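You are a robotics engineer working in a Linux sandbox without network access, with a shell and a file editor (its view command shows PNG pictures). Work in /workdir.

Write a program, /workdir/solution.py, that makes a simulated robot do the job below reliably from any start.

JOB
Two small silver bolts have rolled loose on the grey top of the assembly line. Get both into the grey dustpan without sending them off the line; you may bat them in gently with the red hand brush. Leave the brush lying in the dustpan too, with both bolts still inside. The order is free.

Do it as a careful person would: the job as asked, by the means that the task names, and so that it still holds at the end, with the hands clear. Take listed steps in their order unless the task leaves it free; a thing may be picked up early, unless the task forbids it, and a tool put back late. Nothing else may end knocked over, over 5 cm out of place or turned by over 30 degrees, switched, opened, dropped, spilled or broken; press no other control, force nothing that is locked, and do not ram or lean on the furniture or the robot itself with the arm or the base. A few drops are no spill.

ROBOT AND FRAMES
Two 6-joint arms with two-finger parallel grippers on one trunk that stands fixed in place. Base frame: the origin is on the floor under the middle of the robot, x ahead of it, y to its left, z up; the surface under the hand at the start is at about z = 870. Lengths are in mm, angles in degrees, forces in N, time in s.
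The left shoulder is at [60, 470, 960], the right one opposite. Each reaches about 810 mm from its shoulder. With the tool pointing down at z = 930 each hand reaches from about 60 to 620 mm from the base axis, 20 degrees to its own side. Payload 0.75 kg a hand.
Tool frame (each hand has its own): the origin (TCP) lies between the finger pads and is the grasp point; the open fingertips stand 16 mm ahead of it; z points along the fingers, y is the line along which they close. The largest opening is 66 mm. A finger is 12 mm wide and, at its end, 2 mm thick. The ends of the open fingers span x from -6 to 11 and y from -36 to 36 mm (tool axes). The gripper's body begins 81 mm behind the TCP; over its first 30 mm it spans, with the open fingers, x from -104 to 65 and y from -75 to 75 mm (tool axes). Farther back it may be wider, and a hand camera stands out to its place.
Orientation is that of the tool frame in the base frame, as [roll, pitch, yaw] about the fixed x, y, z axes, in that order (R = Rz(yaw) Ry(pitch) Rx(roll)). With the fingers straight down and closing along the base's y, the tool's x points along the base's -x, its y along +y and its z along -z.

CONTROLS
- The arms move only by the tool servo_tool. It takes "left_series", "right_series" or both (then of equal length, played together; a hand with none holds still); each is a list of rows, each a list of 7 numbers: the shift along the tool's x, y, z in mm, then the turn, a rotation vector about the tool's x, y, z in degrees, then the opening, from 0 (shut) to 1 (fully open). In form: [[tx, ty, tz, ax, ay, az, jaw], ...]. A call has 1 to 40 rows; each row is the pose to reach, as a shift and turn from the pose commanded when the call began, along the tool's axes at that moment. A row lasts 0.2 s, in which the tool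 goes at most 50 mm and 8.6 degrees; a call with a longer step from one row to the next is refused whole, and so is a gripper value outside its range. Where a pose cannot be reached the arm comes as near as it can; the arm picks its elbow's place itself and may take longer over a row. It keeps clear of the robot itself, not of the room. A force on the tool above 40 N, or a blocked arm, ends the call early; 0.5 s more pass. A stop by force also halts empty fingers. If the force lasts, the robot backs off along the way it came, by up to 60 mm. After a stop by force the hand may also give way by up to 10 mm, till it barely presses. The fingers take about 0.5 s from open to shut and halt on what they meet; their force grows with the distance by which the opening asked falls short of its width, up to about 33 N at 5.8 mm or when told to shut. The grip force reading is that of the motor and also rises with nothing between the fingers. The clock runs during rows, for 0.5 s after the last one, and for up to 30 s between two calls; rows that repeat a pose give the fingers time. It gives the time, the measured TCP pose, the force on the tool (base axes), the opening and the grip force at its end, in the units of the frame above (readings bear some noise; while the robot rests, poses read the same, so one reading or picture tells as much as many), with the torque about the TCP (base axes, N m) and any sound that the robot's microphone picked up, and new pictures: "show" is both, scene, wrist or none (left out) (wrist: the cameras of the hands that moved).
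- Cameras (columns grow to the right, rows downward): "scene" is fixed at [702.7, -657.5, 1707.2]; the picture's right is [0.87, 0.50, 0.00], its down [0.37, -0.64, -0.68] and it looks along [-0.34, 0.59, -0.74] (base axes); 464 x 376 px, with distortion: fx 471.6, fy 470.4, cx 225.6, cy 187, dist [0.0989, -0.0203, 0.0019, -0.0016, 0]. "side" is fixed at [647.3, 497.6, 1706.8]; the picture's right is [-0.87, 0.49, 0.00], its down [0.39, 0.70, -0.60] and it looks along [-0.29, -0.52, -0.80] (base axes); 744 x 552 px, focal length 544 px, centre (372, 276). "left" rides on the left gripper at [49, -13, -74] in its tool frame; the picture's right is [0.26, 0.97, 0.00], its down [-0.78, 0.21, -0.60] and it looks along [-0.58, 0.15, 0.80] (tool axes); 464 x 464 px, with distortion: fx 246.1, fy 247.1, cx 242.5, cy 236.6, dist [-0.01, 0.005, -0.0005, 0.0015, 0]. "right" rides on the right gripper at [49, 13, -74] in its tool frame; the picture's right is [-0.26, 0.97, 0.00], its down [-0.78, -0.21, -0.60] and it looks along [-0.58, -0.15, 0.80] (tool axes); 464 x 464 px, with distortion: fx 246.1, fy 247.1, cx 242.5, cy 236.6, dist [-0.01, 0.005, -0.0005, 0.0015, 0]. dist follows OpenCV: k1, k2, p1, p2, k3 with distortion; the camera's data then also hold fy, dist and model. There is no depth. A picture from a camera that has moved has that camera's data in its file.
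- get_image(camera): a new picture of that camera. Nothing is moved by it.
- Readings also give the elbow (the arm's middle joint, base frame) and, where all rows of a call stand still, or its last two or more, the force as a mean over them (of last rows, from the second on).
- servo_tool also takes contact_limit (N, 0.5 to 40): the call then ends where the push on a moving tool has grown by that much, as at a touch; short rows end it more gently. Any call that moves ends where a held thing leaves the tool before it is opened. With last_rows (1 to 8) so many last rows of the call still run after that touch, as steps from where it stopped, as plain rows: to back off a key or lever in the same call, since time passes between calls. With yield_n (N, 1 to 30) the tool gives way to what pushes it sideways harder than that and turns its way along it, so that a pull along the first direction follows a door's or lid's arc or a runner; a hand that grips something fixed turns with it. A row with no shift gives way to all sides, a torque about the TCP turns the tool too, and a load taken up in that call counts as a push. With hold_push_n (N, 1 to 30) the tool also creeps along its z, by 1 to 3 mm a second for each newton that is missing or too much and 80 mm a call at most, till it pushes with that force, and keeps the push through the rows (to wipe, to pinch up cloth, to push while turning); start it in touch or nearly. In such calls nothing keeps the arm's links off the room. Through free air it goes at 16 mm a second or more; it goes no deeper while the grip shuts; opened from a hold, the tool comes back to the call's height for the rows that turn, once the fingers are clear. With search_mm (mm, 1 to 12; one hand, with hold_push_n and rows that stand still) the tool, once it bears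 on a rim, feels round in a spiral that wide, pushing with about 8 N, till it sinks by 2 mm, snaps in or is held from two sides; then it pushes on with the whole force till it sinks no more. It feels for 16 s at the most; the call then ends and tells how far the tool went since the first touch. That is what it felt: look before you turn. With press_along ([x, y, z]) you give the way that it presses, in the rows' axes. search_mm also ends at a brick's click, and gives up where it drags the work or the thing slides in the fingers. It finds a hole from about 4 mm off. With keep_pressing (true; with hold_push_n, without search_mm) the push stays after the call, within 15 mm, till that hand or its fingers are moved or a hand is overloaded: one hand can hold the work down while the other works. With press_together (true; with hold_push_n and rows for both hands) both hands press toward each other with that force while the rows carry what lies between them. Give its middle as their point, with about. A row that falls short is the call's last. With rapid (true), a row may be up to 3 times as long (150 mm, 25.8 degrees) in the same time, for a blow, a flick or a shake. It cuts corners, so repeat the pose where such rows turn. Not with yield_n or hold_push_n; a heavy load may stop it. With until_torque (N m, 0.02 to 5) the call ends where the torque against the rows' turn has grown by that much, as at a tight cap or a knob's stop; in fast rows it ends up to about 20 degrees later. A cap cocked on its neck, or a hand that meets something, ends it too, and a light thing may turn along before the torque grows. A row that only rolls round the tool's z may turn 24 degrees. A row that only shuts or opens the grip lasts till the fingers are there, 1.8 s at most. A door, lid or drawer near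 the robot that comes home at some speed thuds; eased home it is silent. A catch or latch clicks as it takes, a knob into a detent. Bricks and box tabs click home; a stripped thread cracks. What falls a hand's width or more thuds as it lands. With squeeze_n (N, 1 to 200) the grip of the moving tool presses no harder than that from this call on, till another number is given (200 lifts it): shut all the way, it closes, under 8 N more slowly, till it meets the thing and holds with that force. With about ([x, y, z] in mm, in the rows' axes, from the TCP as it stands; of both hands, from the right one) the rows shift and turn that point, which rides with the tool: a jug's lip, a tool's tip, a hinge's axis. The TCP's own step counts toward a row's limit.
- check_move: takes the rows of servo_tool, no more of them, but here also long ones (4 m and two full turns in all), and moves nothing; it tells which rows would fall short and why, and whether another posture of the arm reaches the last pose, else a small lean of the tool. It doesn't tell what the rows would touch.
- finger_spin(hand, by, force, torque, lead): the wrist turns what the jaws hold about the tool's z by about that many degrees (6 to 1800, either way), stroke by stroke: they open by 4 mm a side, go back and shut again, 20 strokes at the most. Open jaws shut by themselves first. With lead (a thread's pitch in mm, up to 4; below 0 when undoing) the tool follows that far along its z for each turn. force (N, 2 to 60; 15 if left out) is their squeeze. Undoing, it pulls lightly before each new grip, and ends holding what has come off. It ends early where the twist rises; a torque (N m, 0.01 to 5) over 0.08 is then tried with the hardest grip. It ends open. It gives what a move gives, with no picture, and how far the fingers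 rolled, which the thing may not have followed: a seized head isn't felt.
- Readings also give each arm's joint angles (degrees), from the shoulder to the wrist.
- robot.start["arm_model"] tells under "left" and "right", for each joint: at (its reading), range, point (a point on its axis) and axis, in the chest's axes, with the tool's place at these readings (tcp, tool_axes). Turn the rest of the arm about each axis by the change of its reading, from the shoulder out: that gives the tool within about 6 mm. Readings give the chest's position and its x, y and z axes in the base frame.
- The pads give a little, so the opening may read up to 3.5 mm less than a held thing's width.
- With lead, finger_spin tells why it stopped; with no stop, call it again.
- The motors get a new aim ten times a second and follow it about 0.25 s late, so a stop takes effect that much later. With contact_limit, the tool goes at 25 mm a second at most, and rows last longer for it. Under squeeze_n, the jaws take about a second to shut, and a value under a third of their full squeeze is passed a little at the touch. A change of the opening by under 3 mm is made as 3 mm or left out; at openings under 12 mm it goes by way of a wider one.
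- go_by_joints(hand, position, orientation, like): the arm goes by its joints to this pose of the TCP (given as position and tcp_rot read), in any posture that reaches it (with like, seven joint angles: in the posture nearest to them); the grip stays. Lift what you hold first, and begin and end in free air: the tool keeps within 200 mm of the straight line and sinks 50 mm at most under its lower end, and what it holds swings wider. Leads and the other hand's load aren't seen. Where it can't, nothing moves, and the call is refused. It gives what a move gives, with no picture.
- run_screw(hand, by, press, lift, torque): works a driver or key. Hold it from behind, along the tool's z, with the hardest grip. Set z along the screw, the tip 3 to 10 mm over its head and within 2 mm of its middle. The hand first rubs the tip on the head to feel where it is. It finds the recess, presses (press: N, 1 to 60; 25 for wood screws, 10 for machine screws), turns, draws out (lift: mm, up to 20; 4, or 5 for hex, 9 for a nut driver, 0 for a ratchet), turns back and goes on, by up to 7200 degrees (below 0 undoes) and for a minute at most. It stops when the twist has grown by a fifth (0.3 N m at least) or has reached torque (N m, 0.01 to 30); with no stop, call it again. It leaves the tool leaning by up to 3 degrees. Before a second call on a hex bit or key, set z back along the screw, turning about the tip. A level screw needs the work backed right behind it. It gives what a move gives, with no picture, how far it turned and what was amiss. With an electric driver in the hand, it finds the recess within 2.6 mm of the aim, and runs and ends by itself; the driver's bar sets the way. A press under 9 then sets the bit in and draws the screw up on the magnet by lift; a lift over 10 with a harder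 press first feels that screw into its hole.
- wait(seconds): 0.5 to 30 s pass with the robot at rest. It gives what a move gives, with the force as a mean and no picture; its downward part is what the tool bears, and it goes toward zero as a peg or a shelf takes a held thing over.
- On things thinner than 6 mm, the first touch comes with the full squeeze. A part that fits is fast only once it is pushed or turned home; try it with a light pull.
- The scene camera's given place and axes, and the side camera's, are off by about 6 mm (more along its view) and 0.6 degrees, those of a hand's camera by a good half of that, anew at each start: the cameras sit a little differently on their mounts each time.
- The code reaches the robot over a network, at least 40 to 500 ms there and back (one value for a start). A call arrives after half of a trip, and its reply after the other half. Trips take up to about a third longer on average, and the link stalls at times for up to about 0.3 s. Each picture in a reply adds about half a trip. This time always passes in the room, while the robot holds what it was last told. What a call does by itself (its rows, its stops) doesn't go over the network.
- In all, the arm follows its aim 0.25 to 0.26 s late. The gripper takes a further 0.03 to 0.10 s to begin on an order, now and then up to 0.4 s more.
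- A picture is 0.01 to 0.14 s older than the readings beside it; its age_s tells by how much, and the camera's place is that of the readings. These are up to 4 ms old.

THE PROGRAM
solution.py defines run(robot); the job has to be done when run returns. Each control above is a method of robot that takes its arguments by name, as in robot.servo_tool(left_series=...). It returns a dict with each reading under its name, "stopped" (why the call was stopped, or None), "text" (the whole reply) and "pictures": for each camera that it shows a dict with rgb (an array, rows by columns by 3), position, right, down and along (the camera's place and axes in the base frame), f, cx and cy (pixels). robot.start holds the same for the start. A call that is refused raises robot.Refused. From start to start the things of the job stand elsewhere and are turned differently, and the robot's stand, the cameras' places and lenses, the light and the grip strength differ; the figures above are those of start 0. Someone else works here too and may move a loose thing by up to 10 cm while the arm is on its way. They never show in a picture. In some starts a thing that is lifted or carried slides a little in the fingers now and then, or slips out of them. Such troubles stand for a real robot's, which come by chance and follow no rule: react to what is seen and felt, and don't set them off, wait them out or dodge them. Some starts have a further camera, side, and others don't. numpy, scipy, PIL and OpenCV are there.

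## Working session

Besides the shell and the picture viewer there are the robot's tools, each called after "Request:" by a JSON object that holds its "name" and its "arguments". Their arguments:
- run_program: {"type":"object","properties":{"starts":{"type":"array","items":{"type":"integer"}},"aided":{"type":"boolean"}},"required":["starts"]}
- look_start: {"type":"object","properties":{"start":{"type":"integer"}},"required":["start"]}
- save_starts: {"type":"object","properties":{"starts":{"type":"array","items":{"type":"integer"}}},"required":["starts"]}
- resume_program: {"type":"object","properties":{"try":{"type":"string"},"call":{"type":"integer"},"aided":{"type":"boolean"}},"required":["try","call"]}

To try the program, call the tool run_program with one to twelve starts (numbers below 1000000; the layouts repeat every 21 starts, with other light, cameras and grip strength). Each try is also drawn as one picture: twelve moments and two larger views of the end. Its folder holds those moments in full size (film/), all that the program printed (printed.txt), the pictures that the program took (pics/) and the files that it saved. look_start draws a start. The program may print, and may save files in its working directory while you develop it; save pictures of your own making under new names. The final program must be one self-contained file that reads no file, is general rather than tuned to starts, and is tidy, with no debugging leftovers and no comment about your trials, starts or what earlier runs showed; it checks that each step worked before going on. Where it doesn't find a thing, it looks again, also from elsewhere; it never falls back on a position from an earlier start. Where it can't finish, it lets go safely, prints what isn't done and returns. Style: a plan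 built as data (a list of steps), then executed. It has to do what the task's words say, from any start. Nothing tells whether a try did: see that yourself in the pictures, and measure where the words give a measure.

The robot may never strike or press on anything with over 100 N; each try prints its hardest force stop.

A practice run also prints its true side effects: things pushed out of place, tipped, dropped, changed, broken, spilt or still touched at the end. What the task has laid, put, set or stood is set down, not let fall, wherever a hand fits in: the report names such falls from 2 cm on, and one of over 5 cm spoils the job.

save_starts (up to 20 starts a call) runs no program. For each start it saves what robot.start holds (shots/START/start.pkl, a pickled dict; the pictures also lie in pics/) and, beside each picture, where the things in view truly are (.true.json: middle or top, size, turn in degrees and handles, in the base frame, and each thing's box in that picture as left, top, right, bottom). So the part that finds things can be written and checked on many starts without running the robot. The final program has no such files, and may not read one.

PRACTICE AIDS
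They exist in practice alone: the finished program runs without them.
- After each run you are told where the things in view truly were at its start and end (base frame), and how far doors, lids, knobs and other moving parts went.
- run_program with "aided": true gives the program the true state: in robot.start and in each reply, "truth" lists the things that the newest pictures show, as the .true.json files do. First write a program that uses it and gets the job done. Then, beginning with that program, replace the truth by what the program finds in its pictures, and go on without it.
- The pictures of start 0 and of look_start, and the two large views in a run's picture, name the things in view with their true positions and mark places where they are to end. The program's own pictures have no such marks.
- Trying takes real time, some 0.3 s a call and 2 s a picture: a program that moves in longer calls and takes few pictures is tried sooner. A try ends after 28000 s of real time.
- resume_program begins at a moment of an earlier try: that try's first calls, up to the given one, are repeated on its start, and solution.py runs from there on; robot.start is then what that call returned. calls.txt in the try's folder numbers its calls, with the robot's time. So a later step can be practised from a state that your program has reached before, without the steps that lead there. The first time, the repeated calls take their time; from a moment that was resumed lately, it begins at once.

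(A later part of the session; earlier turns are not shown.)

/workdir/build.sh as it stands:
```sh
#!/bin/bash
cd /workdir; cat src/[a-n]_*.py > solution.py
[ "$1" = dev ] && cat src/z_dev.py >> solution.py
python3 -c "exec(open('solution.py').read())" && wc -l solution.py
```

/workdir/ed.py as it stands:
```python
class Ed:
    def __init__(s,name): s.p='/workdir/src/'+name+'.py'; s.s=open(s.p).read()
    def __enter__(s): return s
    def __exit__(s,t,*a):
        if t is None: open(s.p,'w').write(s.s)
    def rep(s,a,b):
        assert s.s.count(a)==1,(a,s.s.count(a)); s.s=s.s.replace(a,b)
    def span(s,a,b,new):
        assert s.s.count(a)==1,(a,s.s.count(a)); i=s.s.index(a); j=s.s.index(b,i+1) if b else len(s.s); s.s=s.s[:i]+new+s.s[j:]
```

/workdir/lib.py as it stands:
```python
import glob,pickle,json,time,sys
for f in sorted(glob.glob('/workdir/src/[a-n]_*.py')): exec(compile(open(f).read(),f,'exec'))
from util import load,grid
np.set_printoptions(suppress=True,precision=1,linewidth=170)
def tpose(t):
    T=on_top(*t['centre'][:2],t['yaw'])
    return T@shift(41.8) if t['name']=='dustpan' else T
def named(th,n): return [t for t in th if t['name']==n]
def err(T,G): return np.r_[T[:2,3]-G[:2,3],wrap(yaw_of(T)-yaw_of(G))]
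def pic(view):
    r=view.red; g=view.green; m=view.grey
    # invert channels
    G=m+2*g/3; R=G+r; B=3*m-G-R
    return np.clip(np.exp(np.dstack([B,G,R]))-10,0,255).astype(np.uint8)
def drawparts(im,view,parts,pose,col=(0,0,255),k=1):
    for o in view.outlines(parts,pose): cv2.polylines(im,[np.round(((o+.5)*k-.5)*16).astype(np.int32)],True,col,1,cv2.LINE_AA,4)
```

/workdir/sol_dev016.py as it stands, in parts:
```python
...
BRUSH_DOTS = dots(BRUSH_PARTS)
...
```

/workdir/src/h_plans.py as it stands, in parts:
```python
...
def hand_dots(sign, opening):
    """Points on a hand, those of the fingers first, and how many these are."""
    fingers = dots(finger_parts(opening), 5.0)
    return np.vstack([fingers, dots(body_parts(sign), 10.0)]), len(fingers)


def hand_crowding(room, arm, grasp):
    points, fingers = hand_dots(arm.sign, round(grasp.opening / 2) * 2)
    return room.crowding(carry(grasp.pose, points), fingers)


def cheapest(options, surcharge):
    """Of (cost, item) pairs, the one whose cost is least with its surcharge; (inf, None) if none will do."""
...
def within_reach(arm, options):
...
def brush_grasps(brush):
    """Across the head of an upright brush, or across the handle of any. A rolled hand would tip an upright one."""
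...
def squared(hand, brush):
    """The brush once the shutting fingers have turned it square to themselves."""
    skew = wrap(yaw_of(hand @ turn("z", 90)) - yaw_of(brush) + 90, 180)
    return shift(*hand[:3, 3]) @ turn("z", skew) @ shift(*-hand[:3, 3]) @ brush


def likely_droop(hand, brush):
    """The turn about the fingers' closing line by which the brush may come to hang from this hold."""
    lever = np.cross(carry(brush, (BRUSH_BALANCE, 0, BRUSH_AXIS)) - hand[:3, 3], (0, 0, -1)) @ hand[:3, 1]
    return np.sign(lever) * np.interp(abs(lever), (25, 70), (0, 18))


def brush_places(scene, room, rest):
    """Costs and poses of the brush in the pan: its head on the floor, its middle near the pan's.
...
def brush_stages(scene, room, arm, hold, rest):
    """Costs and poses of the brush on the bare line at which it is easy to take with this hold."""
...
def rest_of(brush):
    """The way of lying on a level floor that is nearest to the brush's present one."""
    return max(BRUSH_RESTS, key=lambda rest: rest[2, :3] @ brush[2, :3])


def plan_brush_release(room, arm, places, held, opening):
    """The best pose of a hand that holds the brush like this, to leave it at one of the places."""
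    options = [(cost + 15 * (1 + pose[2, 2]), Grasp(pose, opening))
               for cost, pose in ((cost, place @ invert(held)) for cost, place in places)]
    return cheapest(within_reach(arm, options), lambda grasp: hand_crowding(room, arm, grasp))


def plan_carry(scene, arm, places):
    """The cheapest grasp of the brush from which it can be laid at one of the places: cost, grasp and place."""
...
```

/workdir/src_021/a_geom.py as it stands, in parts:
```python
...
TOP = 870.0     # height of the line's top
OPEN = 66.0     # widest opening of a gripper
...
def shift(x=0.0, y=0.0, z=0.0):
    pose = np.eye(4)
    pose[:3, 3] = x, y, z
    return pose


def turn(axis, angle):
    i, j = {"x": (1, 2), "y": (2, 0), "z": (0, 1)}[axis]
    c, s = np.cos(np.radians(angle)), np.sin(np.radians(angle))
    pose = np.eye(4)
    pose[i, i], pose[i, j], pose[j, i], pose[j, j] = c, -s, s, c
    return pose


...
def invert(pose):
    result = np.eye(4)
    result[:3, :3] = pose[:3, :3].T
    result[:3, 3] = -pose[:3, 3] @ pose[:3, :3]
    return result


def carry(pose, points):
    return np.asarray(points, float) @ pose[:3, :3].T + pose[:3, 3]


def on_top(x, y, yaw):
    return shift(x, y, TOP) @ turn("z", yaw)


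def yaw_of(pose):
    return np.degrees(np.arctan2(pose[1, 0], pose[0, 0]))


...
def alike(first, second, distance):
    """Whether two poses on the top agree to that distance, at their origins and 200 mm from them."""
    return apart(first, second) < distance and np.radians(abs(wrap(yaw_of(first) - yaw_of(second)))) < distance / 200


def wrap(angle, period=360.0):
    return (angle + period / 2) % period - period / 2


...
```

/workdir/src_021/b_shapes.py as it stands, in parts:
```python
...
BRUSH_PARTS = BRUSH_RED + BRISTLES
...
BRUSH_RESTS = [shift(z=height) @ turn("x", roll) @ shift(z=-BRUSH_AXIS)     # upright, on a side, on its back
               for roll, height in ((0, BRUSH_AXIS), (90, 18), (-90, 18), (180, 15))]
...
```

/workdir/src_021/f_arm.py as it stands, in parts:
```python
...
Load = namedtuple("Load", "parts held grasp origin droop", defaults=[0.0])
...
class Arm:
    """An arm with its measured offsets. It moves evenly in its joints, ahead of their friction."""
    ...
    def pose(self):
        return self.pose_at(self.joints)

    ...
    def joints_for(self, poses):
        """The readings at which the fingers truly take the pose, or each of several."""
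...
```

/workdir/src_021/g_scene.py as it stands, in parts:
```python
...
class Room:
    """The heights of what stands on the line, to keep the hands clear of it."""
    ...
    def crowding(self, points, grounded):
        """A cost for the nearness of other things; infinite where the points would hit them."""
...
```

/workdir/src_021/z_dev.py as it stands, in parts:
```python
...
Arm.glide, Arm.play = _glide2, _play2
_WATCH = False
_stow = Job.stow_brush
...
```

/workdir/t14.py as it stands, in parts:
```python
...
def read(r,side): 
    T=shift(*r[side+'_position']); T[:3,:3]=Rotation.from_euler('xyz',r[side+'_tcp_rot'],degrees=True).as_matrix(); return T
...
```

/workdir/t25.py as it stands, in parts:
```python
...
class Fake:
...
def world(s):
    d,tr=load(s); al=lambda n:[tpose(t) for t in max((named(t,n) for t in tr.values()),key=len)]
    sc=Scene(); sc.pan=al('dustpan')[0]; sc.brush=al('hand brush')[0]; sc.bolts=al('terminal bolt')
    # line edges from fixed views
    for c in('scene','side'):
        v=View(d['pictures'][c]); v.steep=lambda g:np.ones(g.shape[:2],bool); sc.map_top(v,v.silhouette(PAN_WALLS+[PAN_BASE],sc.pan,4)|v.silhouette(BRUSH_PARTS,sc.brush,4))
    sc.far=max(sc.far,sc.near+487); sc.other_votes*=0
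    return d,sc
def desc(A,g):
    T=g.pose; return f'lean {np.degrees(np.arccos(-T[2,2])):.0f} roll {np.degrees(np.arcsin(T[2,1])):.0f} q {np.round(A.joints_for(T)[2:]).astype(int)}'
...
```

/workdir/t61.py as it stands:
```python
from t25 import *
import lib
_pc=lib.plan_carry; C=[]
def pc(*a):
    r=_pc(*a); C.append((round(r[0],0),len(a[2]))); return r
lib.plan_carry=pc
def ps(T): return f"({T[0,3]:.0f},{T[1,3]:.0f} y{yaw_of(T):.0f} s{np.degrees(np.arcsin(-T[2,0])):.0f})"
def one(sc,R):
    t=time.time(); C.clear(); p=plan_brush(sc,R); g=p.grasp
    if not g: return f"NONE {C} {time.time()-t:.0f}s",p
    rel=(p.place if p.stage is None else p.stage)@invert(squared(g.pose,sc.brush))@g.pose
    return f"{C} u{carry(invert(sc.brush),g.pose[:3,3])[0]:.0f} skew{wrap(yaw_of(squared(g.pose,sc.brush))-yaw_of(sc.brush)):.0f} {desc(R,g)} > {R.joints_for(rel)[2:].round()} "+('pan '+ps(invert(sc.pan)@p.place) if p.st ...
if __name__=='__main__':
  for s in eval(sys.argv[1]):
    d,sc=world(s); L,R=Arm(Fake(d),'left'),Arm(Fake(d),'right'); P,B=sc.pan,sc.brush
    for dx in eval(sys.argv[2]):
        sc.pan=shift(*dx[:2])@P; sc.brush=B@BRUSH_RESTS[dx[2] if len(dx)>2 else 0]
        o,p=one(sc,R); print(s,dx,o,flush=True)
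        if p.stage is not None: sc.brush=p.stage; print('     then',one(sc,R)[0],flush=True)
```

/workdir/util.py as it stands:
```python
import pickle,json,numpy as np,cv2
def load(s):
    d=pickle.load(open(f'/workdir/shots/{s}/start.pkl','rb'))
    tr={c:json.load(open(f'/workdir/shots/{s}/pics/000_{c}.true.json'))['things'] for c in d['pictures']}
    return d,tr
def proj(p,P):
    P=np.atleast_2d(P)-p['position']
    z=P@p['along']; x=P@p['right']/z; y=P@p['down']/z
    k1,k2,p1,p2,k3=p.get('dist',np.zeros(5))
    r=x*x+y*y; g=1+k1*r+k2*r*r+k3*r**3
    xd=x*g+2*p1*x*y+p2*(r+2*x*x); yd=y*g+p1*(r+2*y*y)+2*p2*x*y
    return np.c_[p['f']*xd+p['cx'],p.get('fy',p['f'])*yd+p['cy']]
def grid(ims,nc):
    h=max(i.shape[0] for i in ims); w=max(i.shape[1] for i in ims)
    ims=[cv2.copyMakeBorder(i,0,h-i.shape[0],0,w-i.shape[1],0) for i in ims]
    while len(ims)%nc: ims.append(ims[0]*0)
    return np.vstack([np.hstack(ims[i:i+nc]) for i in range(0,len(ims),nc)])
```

```bash
cd /workdir && cat > t62.py <<'EOF'
from t61 import *
d,sc=world(6); R=Arm(Fake(d),'right'); B=sc.brush
for dx in ((0,0),(10,10),(25,10)):
    sc.brush=shift(*dx)@B; room=Room(sc,brush=False); beside=Room(sc); o=[]
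    for c,g in sorted(within_reach(R,brush_grasps(sc.brush)),key=lambda x:x[0]):
        p,f=hand_dots(1,OPEN); T=squared(g.pose,sc.brush); pts=carry(T,BRUSH_DOTS); cr=hand_crowding(room,R,g),beside.crowding(carry(g.pose,p[f:]),0)/2,room.crowding(pts,len(pts))
        if sum(cr[:2])<np.inf: o.append(f"{c:.0f}+{cr} u{carry(invert(sc.brush),g.pose[:3,3])[0]:.0f} skew {wrap(yaw_of(T)-yaw_of(sc.brush)):.0f} xmax {pts[:,0].max():.0f} {desc(R,g)}")
    print(dx); print('\n'.join(o[:10]))
EOF
python3 t62.py; ls shots/6/pics; grep -h "edges" runs/020_start48/dev.txt | tail -2;  grep -h "edges" runs/020_start69/dev.txt | tail -2; grep TRUTH runs/020_start48/dev.txt runs/020_start69/dev.txt | head -30
```

```text
(0, 0)
64+(0, 17.5, 0) u64 skew 7 xmax 868 lean 52 roll 0 q [ 37 -48  59  69]
70+(0, 17.5, 15) u64 skew 14 xmax 872 lean 52 roll 0 q [ 47 -47  50  67]
70+(0, 7.5, 15) u64 skew 14 xmax 872 lean 50 roll 0 q [ 45 -44  52  63]
70+(0, 7.5, 0) u64 skew 7 xmax 868 lean 50 roll 0 q [ 34 -44  61  66]
71+(0, 7.5, 15) u64 skew 14 xmax 872 lean 47 roll 0 q [ 40 -39  55  59]
72+(0, 30.0, 15) u49 skew 21 xmax 873 lean 50 roll 0 q [ 47 -39  45  55]
73+(0, 17.5, 6) u49 skew 14 xmax 871 lean 47 roll 0 q [ 34 -37  57  55]
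73+(0, 30.0, 15) u49 skew 21 xmax 873 lean 52 roll 0 q [ 50 -43  42  59]
73+(0, 30.0, 15) u49 skew 21 xmax 873 lean 47 roll 0 q [ 43 -34  49  50]
77+(0, 17.5, 15) u49 skew 21 xmax 873 lean 44 roll 0 q [ 37 -30  53  45]
(10, 10)
76+(0, 17.5, inf) u64 skew 14 xmax 882 lean 52 roll 0 q [ 37 -45  53  63]
76+(0, 30.0, inf) u49 skew 21 xmax 883 lean 52 roll 0 q [ 41 -40  46  55]
78+(0, 30.0, inf) u49 skew 21 xmax 883 lean 50 roll 0 q [ 37 -37  48  51]
83+(6, 17.5, inf) u64 skew 21 xmax 884 lean 52 roll 0 q [ 46 -43  44  59]
83+(0, 7.5, inf) u64 skew 14 xmax 882 lean 50 roll 0 q [ 34 -41  56  59]
84+(6, 7.5, inf) u64 skew 21 xmax 884 lean 50 roll 0 q [ 43 -39  47  55]
85+(0, 3.0, inf) u64 skew 21 xmax 884 lean 47 roll 0 q [ 38 -34  51  50]
93+(0, 30.0, inf) u49 skew 21 xmax 883 lean 47 roll 0 q [ 31 -32  53  46]
97+(15, 3.0, inf) u79 skew 14 xmax 883 lean 52 roll 0 q [ 43 -47  52  66]
98+(15, 3.0, inf) u79 skew 14 xmax 883 lean 50 roll 0 q [ 40 -43  54  63]
(25, 10)
88+(0, 17.5, inf) u64 skew 21 xmax 899 lean 52 roll 0 q [ 38 -40  47  54]
97+(0, 7.5, inf) u64 skew 21 xmax 899 lean 50 roll 0 q [ 34 -36  50  50]
97+(0, 30.0, inf) u49 skew 21 xmax 898 lean 52 roll 0 q [ 30 -37  49  49]
110+(6, 3.0, inf) u79 skew 21 xmax 900 lean 52 roll 0 q [ 44 -42  46  58]
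110+(6, 3.0, inf) u79 skew 14 xmax 898 lean 52 roll 0 q [ 34 -44  55  61]
111+(6, 3.0, inf) u79 skew 21 xmax 900 lean 50 roll 0 q [ 41 -39  48  54]
118+(0, 0.0, inf) u79 skew 21 xmax 900 lean 47 roll 0 q [ 35 -34  53  49]
119+(0, 3.0, inf) u79 skew 14 xmax 898 lean 50 roll 0 q [ 29 -40  58  58]
134+(15, 7.5, inf) u94 skew 14 xmax 899 lean 52 roll 0 q [ 40 -46  54  65]
137+(15, 3.0, inf) u94 skew 14 xmax 899 lean 50 roll 0 q [ 37 -43  56  62]
000_left.json
000_left.png
000_left.true.json
000_right.json
000_right.png
000_right.true.json
000_scene.json
000_scene.png
000_scene.true.json
000_side.json
000_side.png
000_side.true.json
[175 362] study shown  known 2+0 edges 396 891 brush (663,-248,18 y91 up0.00)
[203 420] study shown (672,128,0 y179) (662,155,0 y-164) known 2+0 edges 396 891 brush (668,-10,41 y54 up0.03)
[216 431] study shown (717,88,0 y109) (701,117,0 y-119) known 2+0 edges 510 882 brush (770,-145,-2 y180 up0.33)
[221 437] study shown (717,88,0 y109) (701,117,0 y-119) known 2+0 edges 510 882 brush (766,-148,3 y-179 up0.33)
runs/020_start48/dev.txt:[0 0] TRUTH terminal bolt [611. 215. 875.] -136
runs/020_start48/dev.txt:[0 0] TRUTH dustpan [602.  50. 902.] 0
runs/020_start48/dev.txt:[0 0] TRUTH terminal bolt [732. 239. 875.] -147
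runs/020_start48/dev.txt:[0 0] TRUTH hand brush [ 727. -170.  909.] 158
runs/020_start48/dev.txt:[54 146] TRUTH terminal bolt [610. 126. 930.] -180
runs/020_start48/dev.txt:[75 174] TRUTH terminal bolt [620. 128. 879.] -166
runs/020_start48/dev.txt:[94 214] TRUTH terminal bolt [627. 108. 932.] 178
runs/020_start48/dev.txt:[114 241] TRUTH terminal bolt [631. 103. 879.] 178
runs/020_start48/dev.txt:[155 317] TRUTH hand brush [ 545. -271.  888.] 112
runs/020_start48/dev.txt:[175 362] TRUTH hand brush [ 620. -237.  888.] 93
runs/020_start48/dev.txt:[187 392] TRUTH terminal bolt [643. 169. 879.] -173
runs/020_start48/dev.txt:[187 392] TRUTH dustpan [616.  95. 902.] -7
runs/020_start48/dev.txt:[187 392] TRUTH terminal bolt [651. 143. 879.] 171
runs/020_start48/dev.txt:[187 392] TRUTH hand brush [569. -58. 993.] 65
runs/020_start48/dev.txt:[203 420] TRUTH hand brush [622.  25. 917.] 57
runs/020_start69/dev.txt:[0 0] TRUTH terminal bolt [611. 214. 875.] -136
runs/020_start69/dev.txt:[0 0] TRUTH dustpan [602.  50. 902.] 0
runs/020_start69/dev.txt:[0 0] TRUTH terminal bolt [732. 238. 875.] -147
runs/020_start69/dev.txt:[0 0] TRUTH hand brush [ 727. -170.  909.] 158
runs/020_start69/dev.txt:[21 41] TRUTH dustpan [687.  64. 902.] -1
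runs/020_start69/dev.txt:[84 206] TRUTH terminal bolt [709. 127. 941.] 152
runs/020_start69/dev.txt:[98 231] TRUTH terminal bolt [706. 113. 879.] 136
runs/020_start69/dev.txt:[117 271] TRUTH terminal bolt [686. 140. 956.] -113
runs/020_start69/dev.txt:[129 292] TRUTH terminal bolt [702. 133. 879.] -164
runs/020_start69/dev.txt:[193 388] TRUTH hand brush [767. -90. 888.] 179
```

View /workdir/shots/6/pics/000_scene.png

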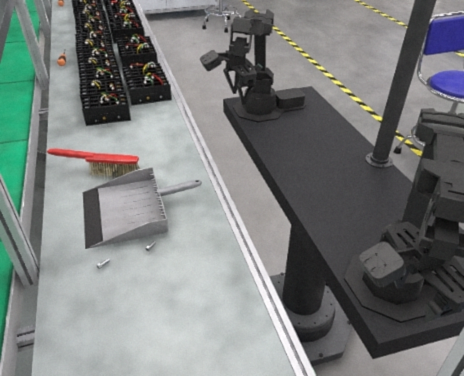

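View /workdir/shots/6/pics/000_side.png

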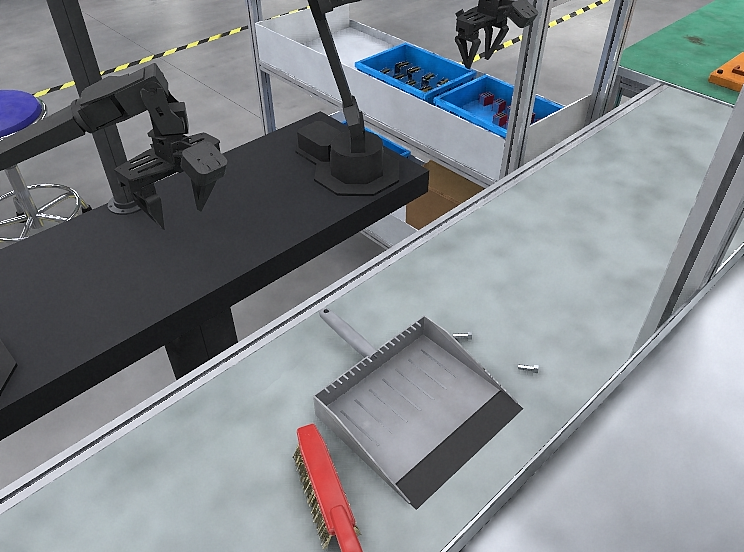

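```bash
cd /workdir && cat > t63.py <<'EOF'
from t61 import *
d,sc=world(6); R=Arm(Fake(d),'right'); L=Arm(Fake(d),'left'); B=sc.brush; sc.far=891; sc.bolts=[on_top(620,128,0),on_top(631,103,0)]
pl=brush_places(sc,Room(sc,brush=False),BRUSH_RESTS[0])
for dx in ((0,0),(10,10),(-10,-10)):
    sc.brush=shift(*dx)@B; o,p=one(sc,R); print(dx,o,flush=True)
    c,g,place=plan_carry(sc,R,pl)
    if g: rel=place@invert(squared(g.pose,sc.brush))@g.pose; print('   direct',round(c),carry(invert(sc.brush),g.pose[:3,3])[0].round(),desc(R,g),R.joints_for(rel).round(),ps(invert(sc.pan)@place))
    if p.stage is not None: sc.brush=p.stage; print('     then',one(sc,R)[0],flush=True)
for st in ((480,-60,90),(470,-120,60),(480,-100,135),(500,-150,180),(480,220,-60),(480,200,120)):
    sc.brush=on_top(*st); print(st,'left',one(sc,L)[0])
EOF
python3 t63.py
```

```text
(0, 0) [(np.float64(233.0), 184), (np.float64(126.0), 573)] u64 skew14 lean 47 roll 0 q [ 40 -39  55  59] > [ 47. -45.  96. 106.] STAGE (564,-250 y120 s0) 5s
   direct 233 94.0 lean 50 roll 0 q [ 45 -47  59  73] [ 37.  56.  37.  14.  38. -18.] (48,12 y-132 s0)
     then [(np.float64(172.0), 184), (np.float64(33.0), 578)] u33 skew0 lean 0 roll 0 q [50  0 87 87] > [50.  0. 87. 87.] STAGE (564,-250 y120 s0) 9s
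(10, 10) [(np.float64(257.0), 184), (np.float64(140.0), 571)] u64 skew14 lean 50 roll 0 q [ 34 -41  56  59] > [ 47. -48.  96. 107.] STAGE (564,-250 y120 s-0) 5s
   direct 257 79.0 lean 52 roll 0 q [ 43 -47  52  66] [ 34.  60.  32.  30.  44. -40.] (24,12 y-120 s0)
     then [(np.float64(172.0), 184), (np.float64(33.0), 578)] u33 skew0 lean 0 roll 0 q [50  0 87 87] > [50. -0. 87. 87.] STAGE (564,-250 y120 s-0) 10s
(-10, -10) [(np.float64(211.0), 184), (np.float64(112.0), 574)] u64 skew7 lean 47 roll 0 q [ 41 -42  60  66] > [ 47. -45.  96. 106.] STAGE (564,-250 y120 s0) 5s
   direct 211 94.0 lean 50 roll 0 q [ 44 -49  66  78] [ 37.  56.  37.  14.  38. -18.] (48,12 y-132 s0)
     then [(np.float64(172.0), 184), (np.float64(33.0), 578)] u33 skew0 lean 0 roll 0 q [50  0 87 87] > [50.  0. 87. 87.] STAGE (564,-250 y120 s0) 10s
(480, -60, 90) left [(np.float64(225.0), 184), (np.float64(72.0), 403)] u48 skew0 lean 30 roll 0 q [ 42 -23  69  52] > [ 97. -33.  64.  95.] STAGE (474,250 y90 s-0) 3s
(470, -120, 60) left NONE [(inf, 184), (inf, 375)] 3s
(480, -100, 135) left [(np.float64(180.0), 184), (np.float64(66.0), 392)] u33 skew-0 lean 35 roll 0 q [ 47   8  51 -14] > [ 98. -39.  63.  99.] STAGE (474,250 y90 s-0) 4s
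(500, -150, 180) left NONE [(inf, 184), (inf, 258)] 3s
(480, 220, -60) left [(np.float64(143.0), 184), (np.float64(19.0), 434)] u37 skew0 lean 0 roll 0 q [62  0 82 27] > [55. -0. 85. 11.] STAGE (534,310 y-30 s-0) 5s
(480, 200, 120) left [(np.float64(180.0), 184), (np.float64(32.0), 441)] u33 skew0 lean 0 roll 0 q [80  0 74 29] > [85. -0. 73. 66.] STAGE (474,250 y90 s-0) 6s
```

```bash
cd /workdir && cat > e2.py <<'EOF'
from ed import Ed
with Ed('h_plans') as e:
    e.span('def squared(hand, brush):','def likely_droop','''def gripped(hand, brush):
    """The brush's pose in the hand, once the shutting fingers have turned it square to themselves."""
    skew = wrap(yaw_of(hand @ turn("z", 90)) - yaw_of(brush) + 90, 180)
    return invert(hand) @ shift(*hand[:3, 3]) @ turn("z", skew) @ shift(*-hand[:3, 3]) @ brush


''')
    e.span('def plan_carry(scene, arm, places):',None,'''def plan_carry(scene, arm, places):
    """The cheapest grasp of the brush from which it can be laid at one of the places: cost, grasp and place."""
    room, beside = Room(scene, brush=False), Room(scene)

    def release_for(grasp):
        return plan_brush_release(room, arm, places, gripped(grasp.pose, scene.brush), grasp.opening)

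    def surcharge(grasp):
        points, fingers = hand_dots(arm.sign, OPEN)
        crowding = hand_crowding(room, arm, grasp) + beside.crowding(carry(grasp.pose, points[fingers:]), 0) / 2
        turned = grasp.pose @ gripped(grasp.pose, scene.brush)
        if not alike(turned, scene.brush, 10):
            crowding += room.crowding(carry(turned, BRUSH_DOTS), len(BRUSH_DOTS))
        return crowding if crowding == np.inf else crowding + release_for(grasp)[0]

    cost, grasp = cheapest(within_reach(arm, brush_grasps(scene.brush)), surcharge)
    return cost, grasp, grasp and release_for(grasp)[1].pose @ gripped(grasp.pose, scene.brush)


def plan_brush(scene, arm):
    """Straight into the pan, unless a much better hold can be had by setting the brush down elsewhere first."""
    room, rest = Room(scene, brush=False), rest_of(scene.brush)
    places, lying = brush_places(scene, room, rest), shift(z=TOP) @ rest

    def release_cost(hold):
        return plan_brush_release(room, arm, places, gripped(hold.pose, lying), hold.opening)[0]

    cost, grasp, place = plan_carry(scene, arm, places)
    hold = cost > 125 and cheapest(brush_grasps(lying), release_cost)[1]
    if hold:
        later = copy.copy(scene)
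        _, first, later.brush = plan_carry(scene, arm, brush_stages(scene, room, arm, hold, rest))
        if first:
            later_cost, _, later_place = plan_carry(later, arm, places)
            if later_cost + 35 < cost:
                return BrushPlan(first, later.brush, later_place)
    return BrushPlan(grasp, None, place)
''')
with Ed('i_job') as e:
    e.rep('''        hand, seen, scene.brush = arm.pose, squared(arm.pose, seen), None
        arm.load = Load(BRUSH_PARTS, invert(hand) @ seen, grasp._replace(pose=hand), seen, likely_droop(hand, seen))
''','''        hand, held, scene.brush = arm.pose, gripped(arm.pose, seen), None
        arm.load = Load(BRUSH_PARTS, held, grasp._replace(pose=hand), hand @ held, likely_droop(hand, seen))
''')
EOF
python3 e2.py; python3 - <<'EOF'
s=open('/workdir/t61.py').read()
s=s.replace("@invert(squared(g.pose,sc.brush))@g.pose","@invert(gripped(g.pose,sc.brush))").replace("squared(g.pose,sc.brush)","g.pose@gripped(g.pose,sc.brush)").replace("round(r[0],0)","float(round(r[0],0))")
open('/workdir/t61.py','w').write(s)
EOF
cat > t63.py <<'EOF'
from t61 import *
d,sc=world(6); R=Arm(Fake(d),'right'); L=Arm(Fake(d),'left'); B=sc.brush; sc.far=891; sc.bolts=[on_top(620,128,0),on_top(631,103,0)]
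for dx in ((0,0),(10,10),(-10,-10)):
    sc.brush=shift(*dx)@B; o,p=one(sc,R); print(dx,o,flush=True)
    if p.stage is not None: sc.brush=p.stage; print('     then',one(sc,R)[0],flush=True)
EOF
python3 t63.py; python3 t61.py "[2,3,5,7,8,9,17,18,19]" "[(0,0)]"
```

```text
(0, 0) [(233.0, 184), (129.0, 540), (140.0, 184)] u64 skew14 lean 47 roll 0 q [ 40 -39  55  59] > [ 57. -43.  97. 114.] STAGE (504,-220 y120 s0) 11s
     then [(140.0, 184), (35.0, 547), (140.0, 184)] u-108 skew0 lean 24 roll 0 q [  52   22   95 -111] > [ 51.   5.  63. -12.] pan (-24,-48 y48 s0) 14s
(10, 10) [(257.0, 184), (143.0, 540), (140.0, 184)] u64 skew14 lean 50 roll 0 q [ 34 -41  56  59] > [ 56. -46.  98. 114.] STAGE (504,-220 y120 s0) 11s
     then [(140.0, 184), (35.0, 547), (140.0, 184)] u-108 skew0 lean 24 roll 0 q [  52   22   95 -111] > [ 51.   5.  63. -12.] pan (-24,-48 y48 s0) 15s
(-10, -10) [(211.0, 184), (116.0, 541), (140.0, 184)] u64 skew7 lean 47 roll 0 q [ 41 -42  60  66] > [ 57. -43.  97. 114.] STAGE (504,-220 y120 s0) 11s
     then [(140.0, 184), (35.0, 547), (140.0, 184)] u-108 skew0 lean 24 roll 0 q [  52   22   95 -111] > [ 51.   5.  63. -12.] pan (-24,-48 y48 s0) 15s
2 (0, 0) [(63.0, 444)] u33 skew0 lean 35 roll 0 q [ 71 -34  57  69] > [ 39.  19.  59. -35.] pan (24,24 y-120 s0) 2s
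3 (0, 0) [(60.0, 439)] u33 skew0 lean 35 roll 0 q [ 45   9  52 -15] > [ 39.  13.  56. -24.] pan (24,24 y-120 s0) 1s
5 (0, 0) [(82.0, 415)] u63 skew0 lean 40 roll 0 q [ 63 -37  92 114] > [ 44.  10.  47. -15.] pan (36,24 y-120 s-0) 4s
7 (0, 0) [(45.0, 442)] u33 skew0 lean 30 roll 0 q [  93   32   70 -102] > [52. -1. 54.  2.] pan (-24,-12 y48 s-0) 1s
8 (0, 0) [(108.0, 439)] u36 skew-7 lean 44 roll 0 q [ 60 -14  35  20] > [ 39.   8.  44. -11.] pan (-24,-72 y48 s-0) 2s
9 (0, 0) [(90.0, 449)] u-36 skew0 lean 30 roll 0 q [112  -7  32  13] > [ 45.   7.  59. -13.] pan (24,36 y-108 s0) 3s
17 (0, 0) [(52.0, 441)] u48 skew0 lean 35 roll 0 q [105 -38  42  71] > [ 43. -10.  54.  18.] pan (-24,-12 y48 s-0) 2s
18 (0, 0) [(75.0, 314)] u37 skew0 lean 30 roll 0 q [102 -29  44  61] > [41. -6. 60. 12.] pan (36,-72 y120 s0) 3s
19 (0, 0) [(51.0, 438)] u37 skew0 lean 24 roll 0 q [ 65  24  80 -95] > [41.  2. 66. -5.] pan (-24,-36 y48 s-0) 2s
```

```bash
cd /workdir && sed -i 's/^_WATCH = False/_WATCH = True/' src/z_dev.py && ./build.sh dev && sed -i 's/^_WATCH = True/_WATCH = False/' src/z_dev.py
```

```text
1772 solution.py
```

Request:
{"name": "run_program", "arguments": {"starts": [90,111,132,153,71,92], "aided": true}}

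```text
start 90: the program ran to its end; ended at 355 s after 139 calls; force stops 1, the hardest at 40 N; side effects: none; picture: runs/025_start90/film.png
truly, at the start (base frame, mm): terminal bolt middle [611.0, 214.0, 875.0], turned -136.0 degrees; dustpan middle [602.0, 50.0, 902.0], turned 0.0 degrees; terminal bolt middle [732.0, 238.0, 875.0], turned -147.0 degrees; hand brush middle [727.0, -170.0, 909.0], turned 158.0 degrees
truly, at the end (base frame, mm): terminal bolt middle [626.0, 131.0, 879.0], turned -167.0 degrees; dustpan middle [602.0, 50.0, 902.0], turned 0.0 degrees; terminal bolt middle [625.0, 106.0, 879.0], turned -178.0 degrees; hand brush middle [672.0, 60.0, 913.0], turned -122.0 degrees; wired breaker chassis middle [486.0, -637.0, 915.0], turned -89.0 degrees; wired breaker chassis middle [487.0, -756.0, 915.0], turned -89.0 degrees; wired breaker chassis middle [664.0, -518.0, 915.0], turned -91.0 degrees
Both bolts and the brush lie in the dustpan.
pics 22 cpu 63

start 111: the program ran to its end; ended at 341 s after 146 calls; force stops 6, the hardest at 40 N; side effects: none; picture: runs/025_start111/film.png
truly, at the start (base frame, mm): terminal bolt middle [611.0, 215.0, 875.0], turned -136.0 degrees; dustpan middle [602.0, 50.0, 902.0], turned 0.0 degrees; terminal bolt middle [732.0, 239.0, 875.0], turned -147.0 degrees; hand brush middle [727.0, -170.0, 909.0], turned 158.0 degrees
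truly, at the end (base frame, mm): terminal bolt middle [637.0, 113.0, 879.0], turned -180.0 degrees; dustpan middle [602.0, 50.0, 902.0], turned 0.0 degrees; terminal bolt middle [630.0, 75.0, 879.0], turned 164.0 degrees; hand brush middle [700.0, 53.0, 913.0], turned -144.0 degrees; wired breaker chassis middle [486.0, -636.0, 915.0], turned -89.0 degrees; wired breaker chassis middle [488.0, -756.0, 915.0], turned -89.0 degrees; wired breaker chassis middle [664.0, -518.0, 915.0], turned -91.0 degrees
Both bolts and the brush lie in the dustpan.
pics 22 cpu 48

start 132: the program ran to its end; ended at 348 s after 139 calls; force stops 2, the hardest at 40 N; side effects: none; picture: runs/025_start132/film.png
truly, at the start (base frame, mm): terminal bolt middle [611.0, 214.0, 875.0], turned -136.0 degrees; dustpan middle [602.0, 50.0, 902.0], turned 0.0 degrees; terminal bolt middle [732.0, 238.0, 875.0], turned -147.0 degrees; hand brush middle [727.0, -170.0, 909.0], turned 158.0 degrees
truly, at the end (base frame, mm): terminal bolt middle [524.0, 160.0, 879.0], turned 86.0 degrees; dustpan middle [505.0, 68.0, 902.0], turned -1.0 degrees; terminal bolt middle [535.0, 120.0, 879.0], turned 145.0 degrees; hand brush middle [588.0, 85.0, 913.0], turned -120.0 degrees; wired breaker chassis middle [486.0, -637.0, 915.0], turned -89.0 degrees; wired breaker chassis middle [487.0, -756.0, 915.0], turned -89.0 degrees; wired breaker chassis middle [664.0, -518.0, 915.0], turned -91.0 degrees
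Both bolts and the brush lie in the dustpan.
pics 24 cpu 56

start 153: the program ran to its end; ended at 426 s after 180 calls; force stops 8, the hardest at 40 N; side effects: none; picture: runs/025_start153/film.png
truly, at the start (base frame, mm): terminal bolt middle [611.0, 214.0, 875.0], turned -136.0 degrees; dustpan middle [602.0, 50.0, 902.0], turned 0.0 degrees; terminal bolt middle [732.0, 238.0, 875.0], turned -147.0 degrees; hand brush middle [727.0, -170.0, 909.0], turned 158.0 degrees
truly, at the end (base frame, mm): terminal bolt middle [641.0, 111.0, 879.0], turned -6.0 degrees; dustpan middle [602.0, 50.0, 902.0], turned 0.0 degrees; terminal bolt middle [629.0, 75.0, 879.0], turned 164.0 degrees; hand brush middle [692.0, 54.0, 913.0], turned -133.0 degrees; wired breaker chassis middle [486.0, -637.0, 915.0], turned -89.0 degrees; wired breaker chassis middle [487.0, -756.0, 915.0], turned -89.0 degrees; wired breaker chassis middle [664.0, -518.0, 915.0], turned -91.0 degrees
Setback in 'put one bolt in the dustpan': the left arm stopped in row 1 (left hand): the force on the tool passed its limit at 40 N (the readings are from after the stop); the commanded pose is now the measured one
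Setback in 'lay the brush in the dustpan': the right arm stopped in row 6 (right hand): the force on the tool passed its limit at 40 N (the readings are from after the stop); the commanded pose is now the measured one
Both bolts and the brush lie in the dustpan.
pics 26 cpu 60

start 71: the program ran to its end; ended at 320 s after 123 calls; force stops 0; side effects: none; picture: runs/025_start71/film.png
truly, at the start (base frame, mm): terminal bolt middle [540.0, 199.0, 875.0], turned -31.0 degrees; dustpan middle [552.0, 50.0, 902.0], turned 0.0 degrees; terminal bolt middle [614.0, 203.0, 875.0], turned -56.0 degrees; hand brush middle [646.0, -208.0, 909.0], turned 22.0 degrees
truly, at the end (base frame, mm): terminal bolt middle [599.0, 91.0, 879.0], turned -140.0 degrees; dustpan middle [552.0, 50.0, 902.0], turned 0.0 degrees; terminal bolt middle [578.0, 100.0, 879.0], turned -9.0 degrees; hand brush middle [571.0, -19.0, 912.0], turned 48.0 degrees; wired breaker chassis middle [436.0, -636.0, 915.0], turned -89.0 degrees; wired breaker chassis middle [614.0, -518.0, 915.0], turned -91.0 degrees; wired breaker chassis middle [438.0, -756.0, 915.0], turned -89.0 degrees; wired breaker chassis middle [618.0, -636.0, 915.0], turned -91.0 degrees
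Both bolts and the brush lie in the dustpan.
pics 22 cpu 37

start 92: the program ran to its end; ended at 322 s after 127 calls; force stops 0; side effects: none; picture: runs/025_start92/film.png
truly, at the start (base frame, mm): terminal bolt middle [541.0, 199.0, 875.0], turned -31.0 degrees; dustpan middle [552.0, 50.0, 902.0], turned 0.0 degrees; terminal bolt middle [614.0, 202.0, 875.0], turned -56.0 degrees; hand brush middle [646.0, -208.0, 909.0], turned 22.0 degrees
truly, at the end (base frame, mm): terminal bolt middle [603.0, 81.0, 879.0], turned 36.0 degrees; dustpan middle [552.0, 50.0, 902.0], turned 0.0 degrees; terminal bolt middle [584.0, 109.0, 879.0], turned -3.0 degrees; hand brush middle [570.0, -15.0, 912.0], turned 48.0 degrees; wired breaker chassis middle [436.0, -637.0, 915.0], turned -89.0 degrees; wired breaker chassis middle [614.0, -518.0, 915.0], turned -91.0 degrees; wired breaker chassis middle [437.0, -756.0, 915.0], turned -89.0 degrees; wired breaker chassis middle [618.0, -636.0, 915.0], turned -92.0 degrees
Both bolts and the brush lie in the dustpan.
pics 22 cpu 41
```

```bash
cd /workdir; for s in 90 111 132 153 71 92; do echo "== $s"; grep -E "plan_carry|check_hold|STOP|SETBACK|TRUTH (dustpan|hand)" runs/025_start$s/dev.txt | cut -c1-190 | grep -v "TRUTH hand" ; done
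```

```text
== 90
[0 0] TRUTH dustpan [602.  50. 902.] 0
[21 54] plan_carry cost 202 [ 640. -152.   57.] lean 47 roll 0 open 66 q [ 39.  51.  46. -42.  59.  75.] u 94 place (694,45,3 y-133) in pan (48,12,3 y-132)
[21 54] plan_carry cost 153 [ 682. -169.   57.] lean 47 roll 0 open 66 q [ 34.  54.  40. -36.  54.  62.] u 49 place (594,-310,0 y-75) in pan (-44,-345,0 y-74)
[21 54] plan_carry cost 162 [ 573. -229.   67.] lean 30 roll 0 open 54 q [ 35.  50.  39. -27.  93. 100.] u -83 place (621,11,3 y47) in pan (-24,-24,3 y48)
[81 215] STOP stopped in row 17 (left hand): the force on the tool passed its limit at 40 N (the readings are from after the stop); the commande elbows 35.9 69.9
[81 215] __init__ SETBACK the left arm stopped in row 17 (left hand): the force on the tool passed its limit at 40 N (the readings are f
[103 256] plan_carry cost 189 [ 654. -158.   57.] lean 47 roll 0 open 66 q [ 38.  54.  41. -40.  60.  72.] u 79 place (704,22,3 y-145) in pan (60,-12,3 y-144)
[103 256] plan_carry cost 120 [ 668. -163.   58.] lean 50 roll 0 open 66 q [ 37.  55.  40. -43.  58.  73.] u 64 place (558,-280,0 y120) in pan (-80,-317,0 y121)
[103 256] plan_carry cost 160 [ 577. -311.   65.] lean 40 roll 0 open 54 q [   4.   45.   52.   41.   91. -100.] u -37 place (631,-25,3 y59) in pan (-12,-60,3 y60)
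[116 296] check_hold [ 0.  -0.  -0.   0.  17.9 -0. ] match 0.81 droop 0 truth tilt [20]
== 111
[0 0] TRUTH dustpan [602.  50. 902.] 0
[22 50] plan_carry cost 202 [ 641. -147.   57.] lean 47 roll 0 open 66 q [ 40.  52.  44. -41.  60.  74.] u 94 place (694,52,3 y-133) in pan (48,12,3 y-132)
[22 50] plan_carry cost inf 
[83 206] STOP stopped in row 9 (left hand): the force on the tool passed its limit at 40 N (the readings are from after the stop); the commanded elbows 30.7 68.9
[83 206] __init__ SETBACK the left arm stopped in row 9 (left hand): the force on the tool passed its limit at 40 N (the readings are fr
[93 222] STOP stopped in row 6 (left hand): the force on the tool passed its limit at 40 N (the readings are from after the stop); the commanded elbows 32.3 68.9
[93 222] __init__ SETBACK the left arm stopped in row 6 (left hand): the force on the tool passed its limit at 40 N (the readings are fr
[96 225] STOP stopped in row 2 (left hand): the force on the tool passed its limit at 40 N (the readings are from after the stop); the commanded elbows 31.8 68.9
[96 225] __init__ SETBACK the left arm stopped in row 2 (left hand): the force on the tool passed its limit at 40 N (the readings are fr
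[108 248] plan_carry cost 215 [ 641. -146.   57.] lean 47 roll 0 open 66 q [ 40.  52.  45. -41.  60.  74.] u 94 place (691,55,3 y-133) in pan (48,12,3 y-132)
[108 248] plan_carry cost 124 [ 668. -158.   58.] lean 50 roll 0 open 66 q [ 38.  56.  38. -43.  59.  72.] u 64 place (567,-280,0 y120) in pan (-71,-325,0 y121)
[108 248] plan_carry cost 185 [ 621. -374.   67.] lean 19 roll -10 open 54 q [   3.   47.   42.   21.   89. -113.] u -108 place (617,-28,3 y47) in pan (-24,-72,3 y48)
[122 289] check_hold [-0.  -0.  -0.   0.  24.1 -0. ] match 0.62 droop 0 truth tilt [26]
[124 297] STOP stopped in row 8 (right hand): the force on the tool passed its limit at 40 N (the readings are from after the stop); the commande elbows 82.5 33.3
[124 297] __init__ SETBACK the right arm stopped in row 8 (right hand): the force on the tool passed its limit at 40 N (the readings are 
[126 299] STOP stopped in row 4 (right hand): the force on the tool passed its limit at 40 N (the readings are from after the stop); the commande elbows 82.5 33.5
[126 299] __init__ SETBACK the right arm stopped in row 4 (right hand): the force on the tool passed its limit at 40 N (the readings are 
[128 302] STOP stopped in row 7 (right hand): the force on the tool passed its limit at 40 N (the readings are from after the stop); the commande elbows 82.5 32.0
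[128 302] __init__ SETBACK the right arm stopped in row 7 (right hand): the force on the tool passed its limit at 40 N (the readings are 
== 132
[0 0] TRUTH dustpan [602.  50. 902.] 0
[14 29] TRUTH dustpan [505.  68. 902.] -1
[27 72] plan_carry cost 123 [ 657. -149.   57.] lean 44 roll 0 open 66 q [ 37.  55.  39. -34.  60.  67.] u 79 place (599,88,3 y-120) in pan (36,24,3 y-120)
[103 261] plan_carry cost 123 [ 671. -153.   57.] lean 44 roll 0 open 66 q [ 34.  53.  42. -31.  53.  59.] u 64 place (594,89,3 y-119) in pan (36,24,3 y-120)
[116 291] STOP stopped in row 10 (right hand): the force on the tool passed its limit at 40 N (the readings are from after the stop); the command elbows 99.0 32.6
[116 291] __init__ SETBACK the right arm stopped in row 10 (right hand): the force on the tool passed its limit at 40 N (the readings are
[118 294] STOP stopped in row 8 (right hand): the force on the tool passed its limit at 40 N (the readings are from after the stop); the commande elbows 99.1 31.3
[118 294] __init__ SETBACK the right arm stopped in row 8 (right hand): the force on the tool passed its limit at 40 N (the readings are 
[122 302] check_hold [-0.  0. -0.  0.  0.  0.] match 0.51 droop 0 truth tilt [1]
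== 153
[0 0] TRUTH dustpan [602.  50. 902.] 0
[18 48] plan_carry cost 206 [ 640. -150.   57.] lean 47 roll 0 open 66 q [ 39.  51.  46. -41.  60.  75.] u 94 place (694,49,3 y-133) in pan (48,12,3 y-132)
[18 48] plan_carry cost inf 
[46 128] STOP stopped in row 1 (left hand): the force on the tool passed its limit at 40 N (the readings are from after the stop); the commanded elbows 38.9 70.2
[46 128] __init__ SETBACK the left arm stopped in row 1 (left hand): the force on the tool passed its limit at 40 N (the readings are fr
[72 187] STOP stopped in row 25 (left hand): the force on the tool passed its limit at 40 N (the readings are from after the stop); the commande elbows 35.3 70.3
[72 187] __init__ SETBACK the left arm stopped in row 25 (left hand): the force on the tool passed its limit at 40 N (the readings are f
[127 304] plan_carry cost 197 [ 641. -150.   57.] lean 47 roll 0 open 66 q [ 39.  51.  46. -41.  60.  75.] u 94 place (692,52,3 y-133) in pan (48,12,3 y-132)
[127 304] plan_carry cost 119 [ 668. -161.   58.] lean 50 roll 0 open 66 q [ 37.  55.  40. -43.  59.  73.] u 64 place (549,-250,0 y120) in pan (-89,-293,0 y121)
[127 304] plan_carry cost 171 [ 591. -322.   67.] lean 24 roll 0 open 54 q [  8.  50.  37.  26.  98. -98.] u -83 place (618,-31,3 y47) in pan (-24,-72,3 y48)
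[141 346] check_hold [ 0.  -0.  -0.   0.  19.3 -0. ] match 0.66 droop 0 truth tilt [21]
[142 352] STOP stopped in row 7 (right hand): the force on the tool passed its limit at 40 N (the readings are from after the stop); the commande elbows 82.9 33.3
[142 352] __init__ SETBACK the right arm stopped in row 7 (right hand): the force on the tool passed its limit at 40 N (the readings are 
[145 358] STOP stopped in row 8 (right hand): the force on the tool passed its limit at 40 N (the readings are from after the stop); the commande elbows 82.9 30.7
[145 358] __init__ SETBACK the right arm stopped in row 8 (right hand): the force on the tool passed its limit at 40 N (the readings are 
[147 361] STOP stopped in row 8 (right hand): the force on the tool passed its limit at 40 N (the readings are from after the stop); the commande elbows 82.9 29.1
[147 361] __init__ SETBACK the right arm stopped in row 8 (right hand): the force on the tool passed its limit at 40 N (the readings are 
[149 363] STOP stopped in row 6 (right hand): the force on the tool passed its limit at 40 N (the readings are from after the stop); the commande elbows 82.9 27.9
[149 363] __init__ SETBACK the right arm stopped in row 6 (right hand): the force on the tool passed its limit at 40 N (the readings are 
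[152 368] STOP stopped in row 8 (right hand): the force on the tool passed its limit at 40 N (the readings are from after the stop); the commande elbows 82.9 31.0
[152 368] __init__ SETBACK the right arm stopped in row 8 (right hand): the force on the tool passed its limit at 40 N (the readings are 
[155 373] STOP stopped in row 6 (right hand): the force on the tool passed its limit at 40 N (the readings are from after the stop); the commande elbows 82.9 35.6
[155 373] __init__ SETBACK the right arm stopped in row 6 (right hand): the force on the tool passed its limit at 40 N (the readings are 
[164 387] check_hold [ 0.  -0.  -0.   0.  19.3 -0. ] match 0.58 droop 0 truth tilt [13]
== 71
[0 0] TRUTH dustpan [552.  50. 902.] 0
[19 51] plan_carry cost 96 [ 677. -207.   57.] lean 40 roll 0 open 66 q [ 26.  45.  55. -13.  41.  27.] u 36 place (568,-37,3 y48) in pan (-24,-72,3 y48)
[92 235] plan_carry cost 97 [ 677. -207.   57.] lean 40 roll 0 open 66 q [ 26.  44.  55. -14.  41.  28.] u 36 place (567,-36,3 y48) in pan (-24,-72,3 y48)
[106 272] check_hold [ 0. -0. -0.  0.  0.  0.] match 0.44 droop 0 truth tilt [1]
== 92
[0 0] TRUTH dustpan [552.  50. 902.] 0
[21 55] plan_carry cost 96 [ 673. -197.   57.] lean 40 roll 0 open 66 q [ 27.  45.  55. -15.  41.  29.] u 36 place (564,-30,3 y49) in pan (-24,-72,3 y48)
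[94 235] plan_carry cost 104 [ 673. -198.   57.] lean 40 roll 0 open 66 q [ 27.  44.  55. -15.  41.  29.] u 36 place (564,-30,3 y49) in pan (-24,-72,3 y48)
[109 270] check_hold [0. 0. 0. 0. 0. 0.] match 0.63 droop 0 truth tilt [1]
```

```bash
cd /workdir && cat ends.py; python3 ends.py 025
```

```text
import sys,glob,cv2,numpy as np
from util import grid
ims=[]
for r in sys.argv[1:]:
    a,_,b=r.partition('.')
    for d in sorted(glob.glob(f'/workdir/runs/{int(a):03d}_start{b or "*"}'),key=lambda d:int(d.split('start')[1])):
        f=sorted(glob.glob(d+'/film/*'))
        im=cv2.imread(d+'/film.png')[600:,72:568].copy()
        cv2.putText(im,d.split('/')[-1],(4,16),0,.6,(0,255,0),2); ims.append(im)
g=grid(ims,3 if len(ims)<7 else 4)
if g.shape[1]>1600: g=cv2.resize(g,None,fx=1600/g.shape[1],fy=1600/g.shape[1],interpolation=cv2.INTER_AREA)
cv2.imwrite('/workdir/v/a.png',g)
```

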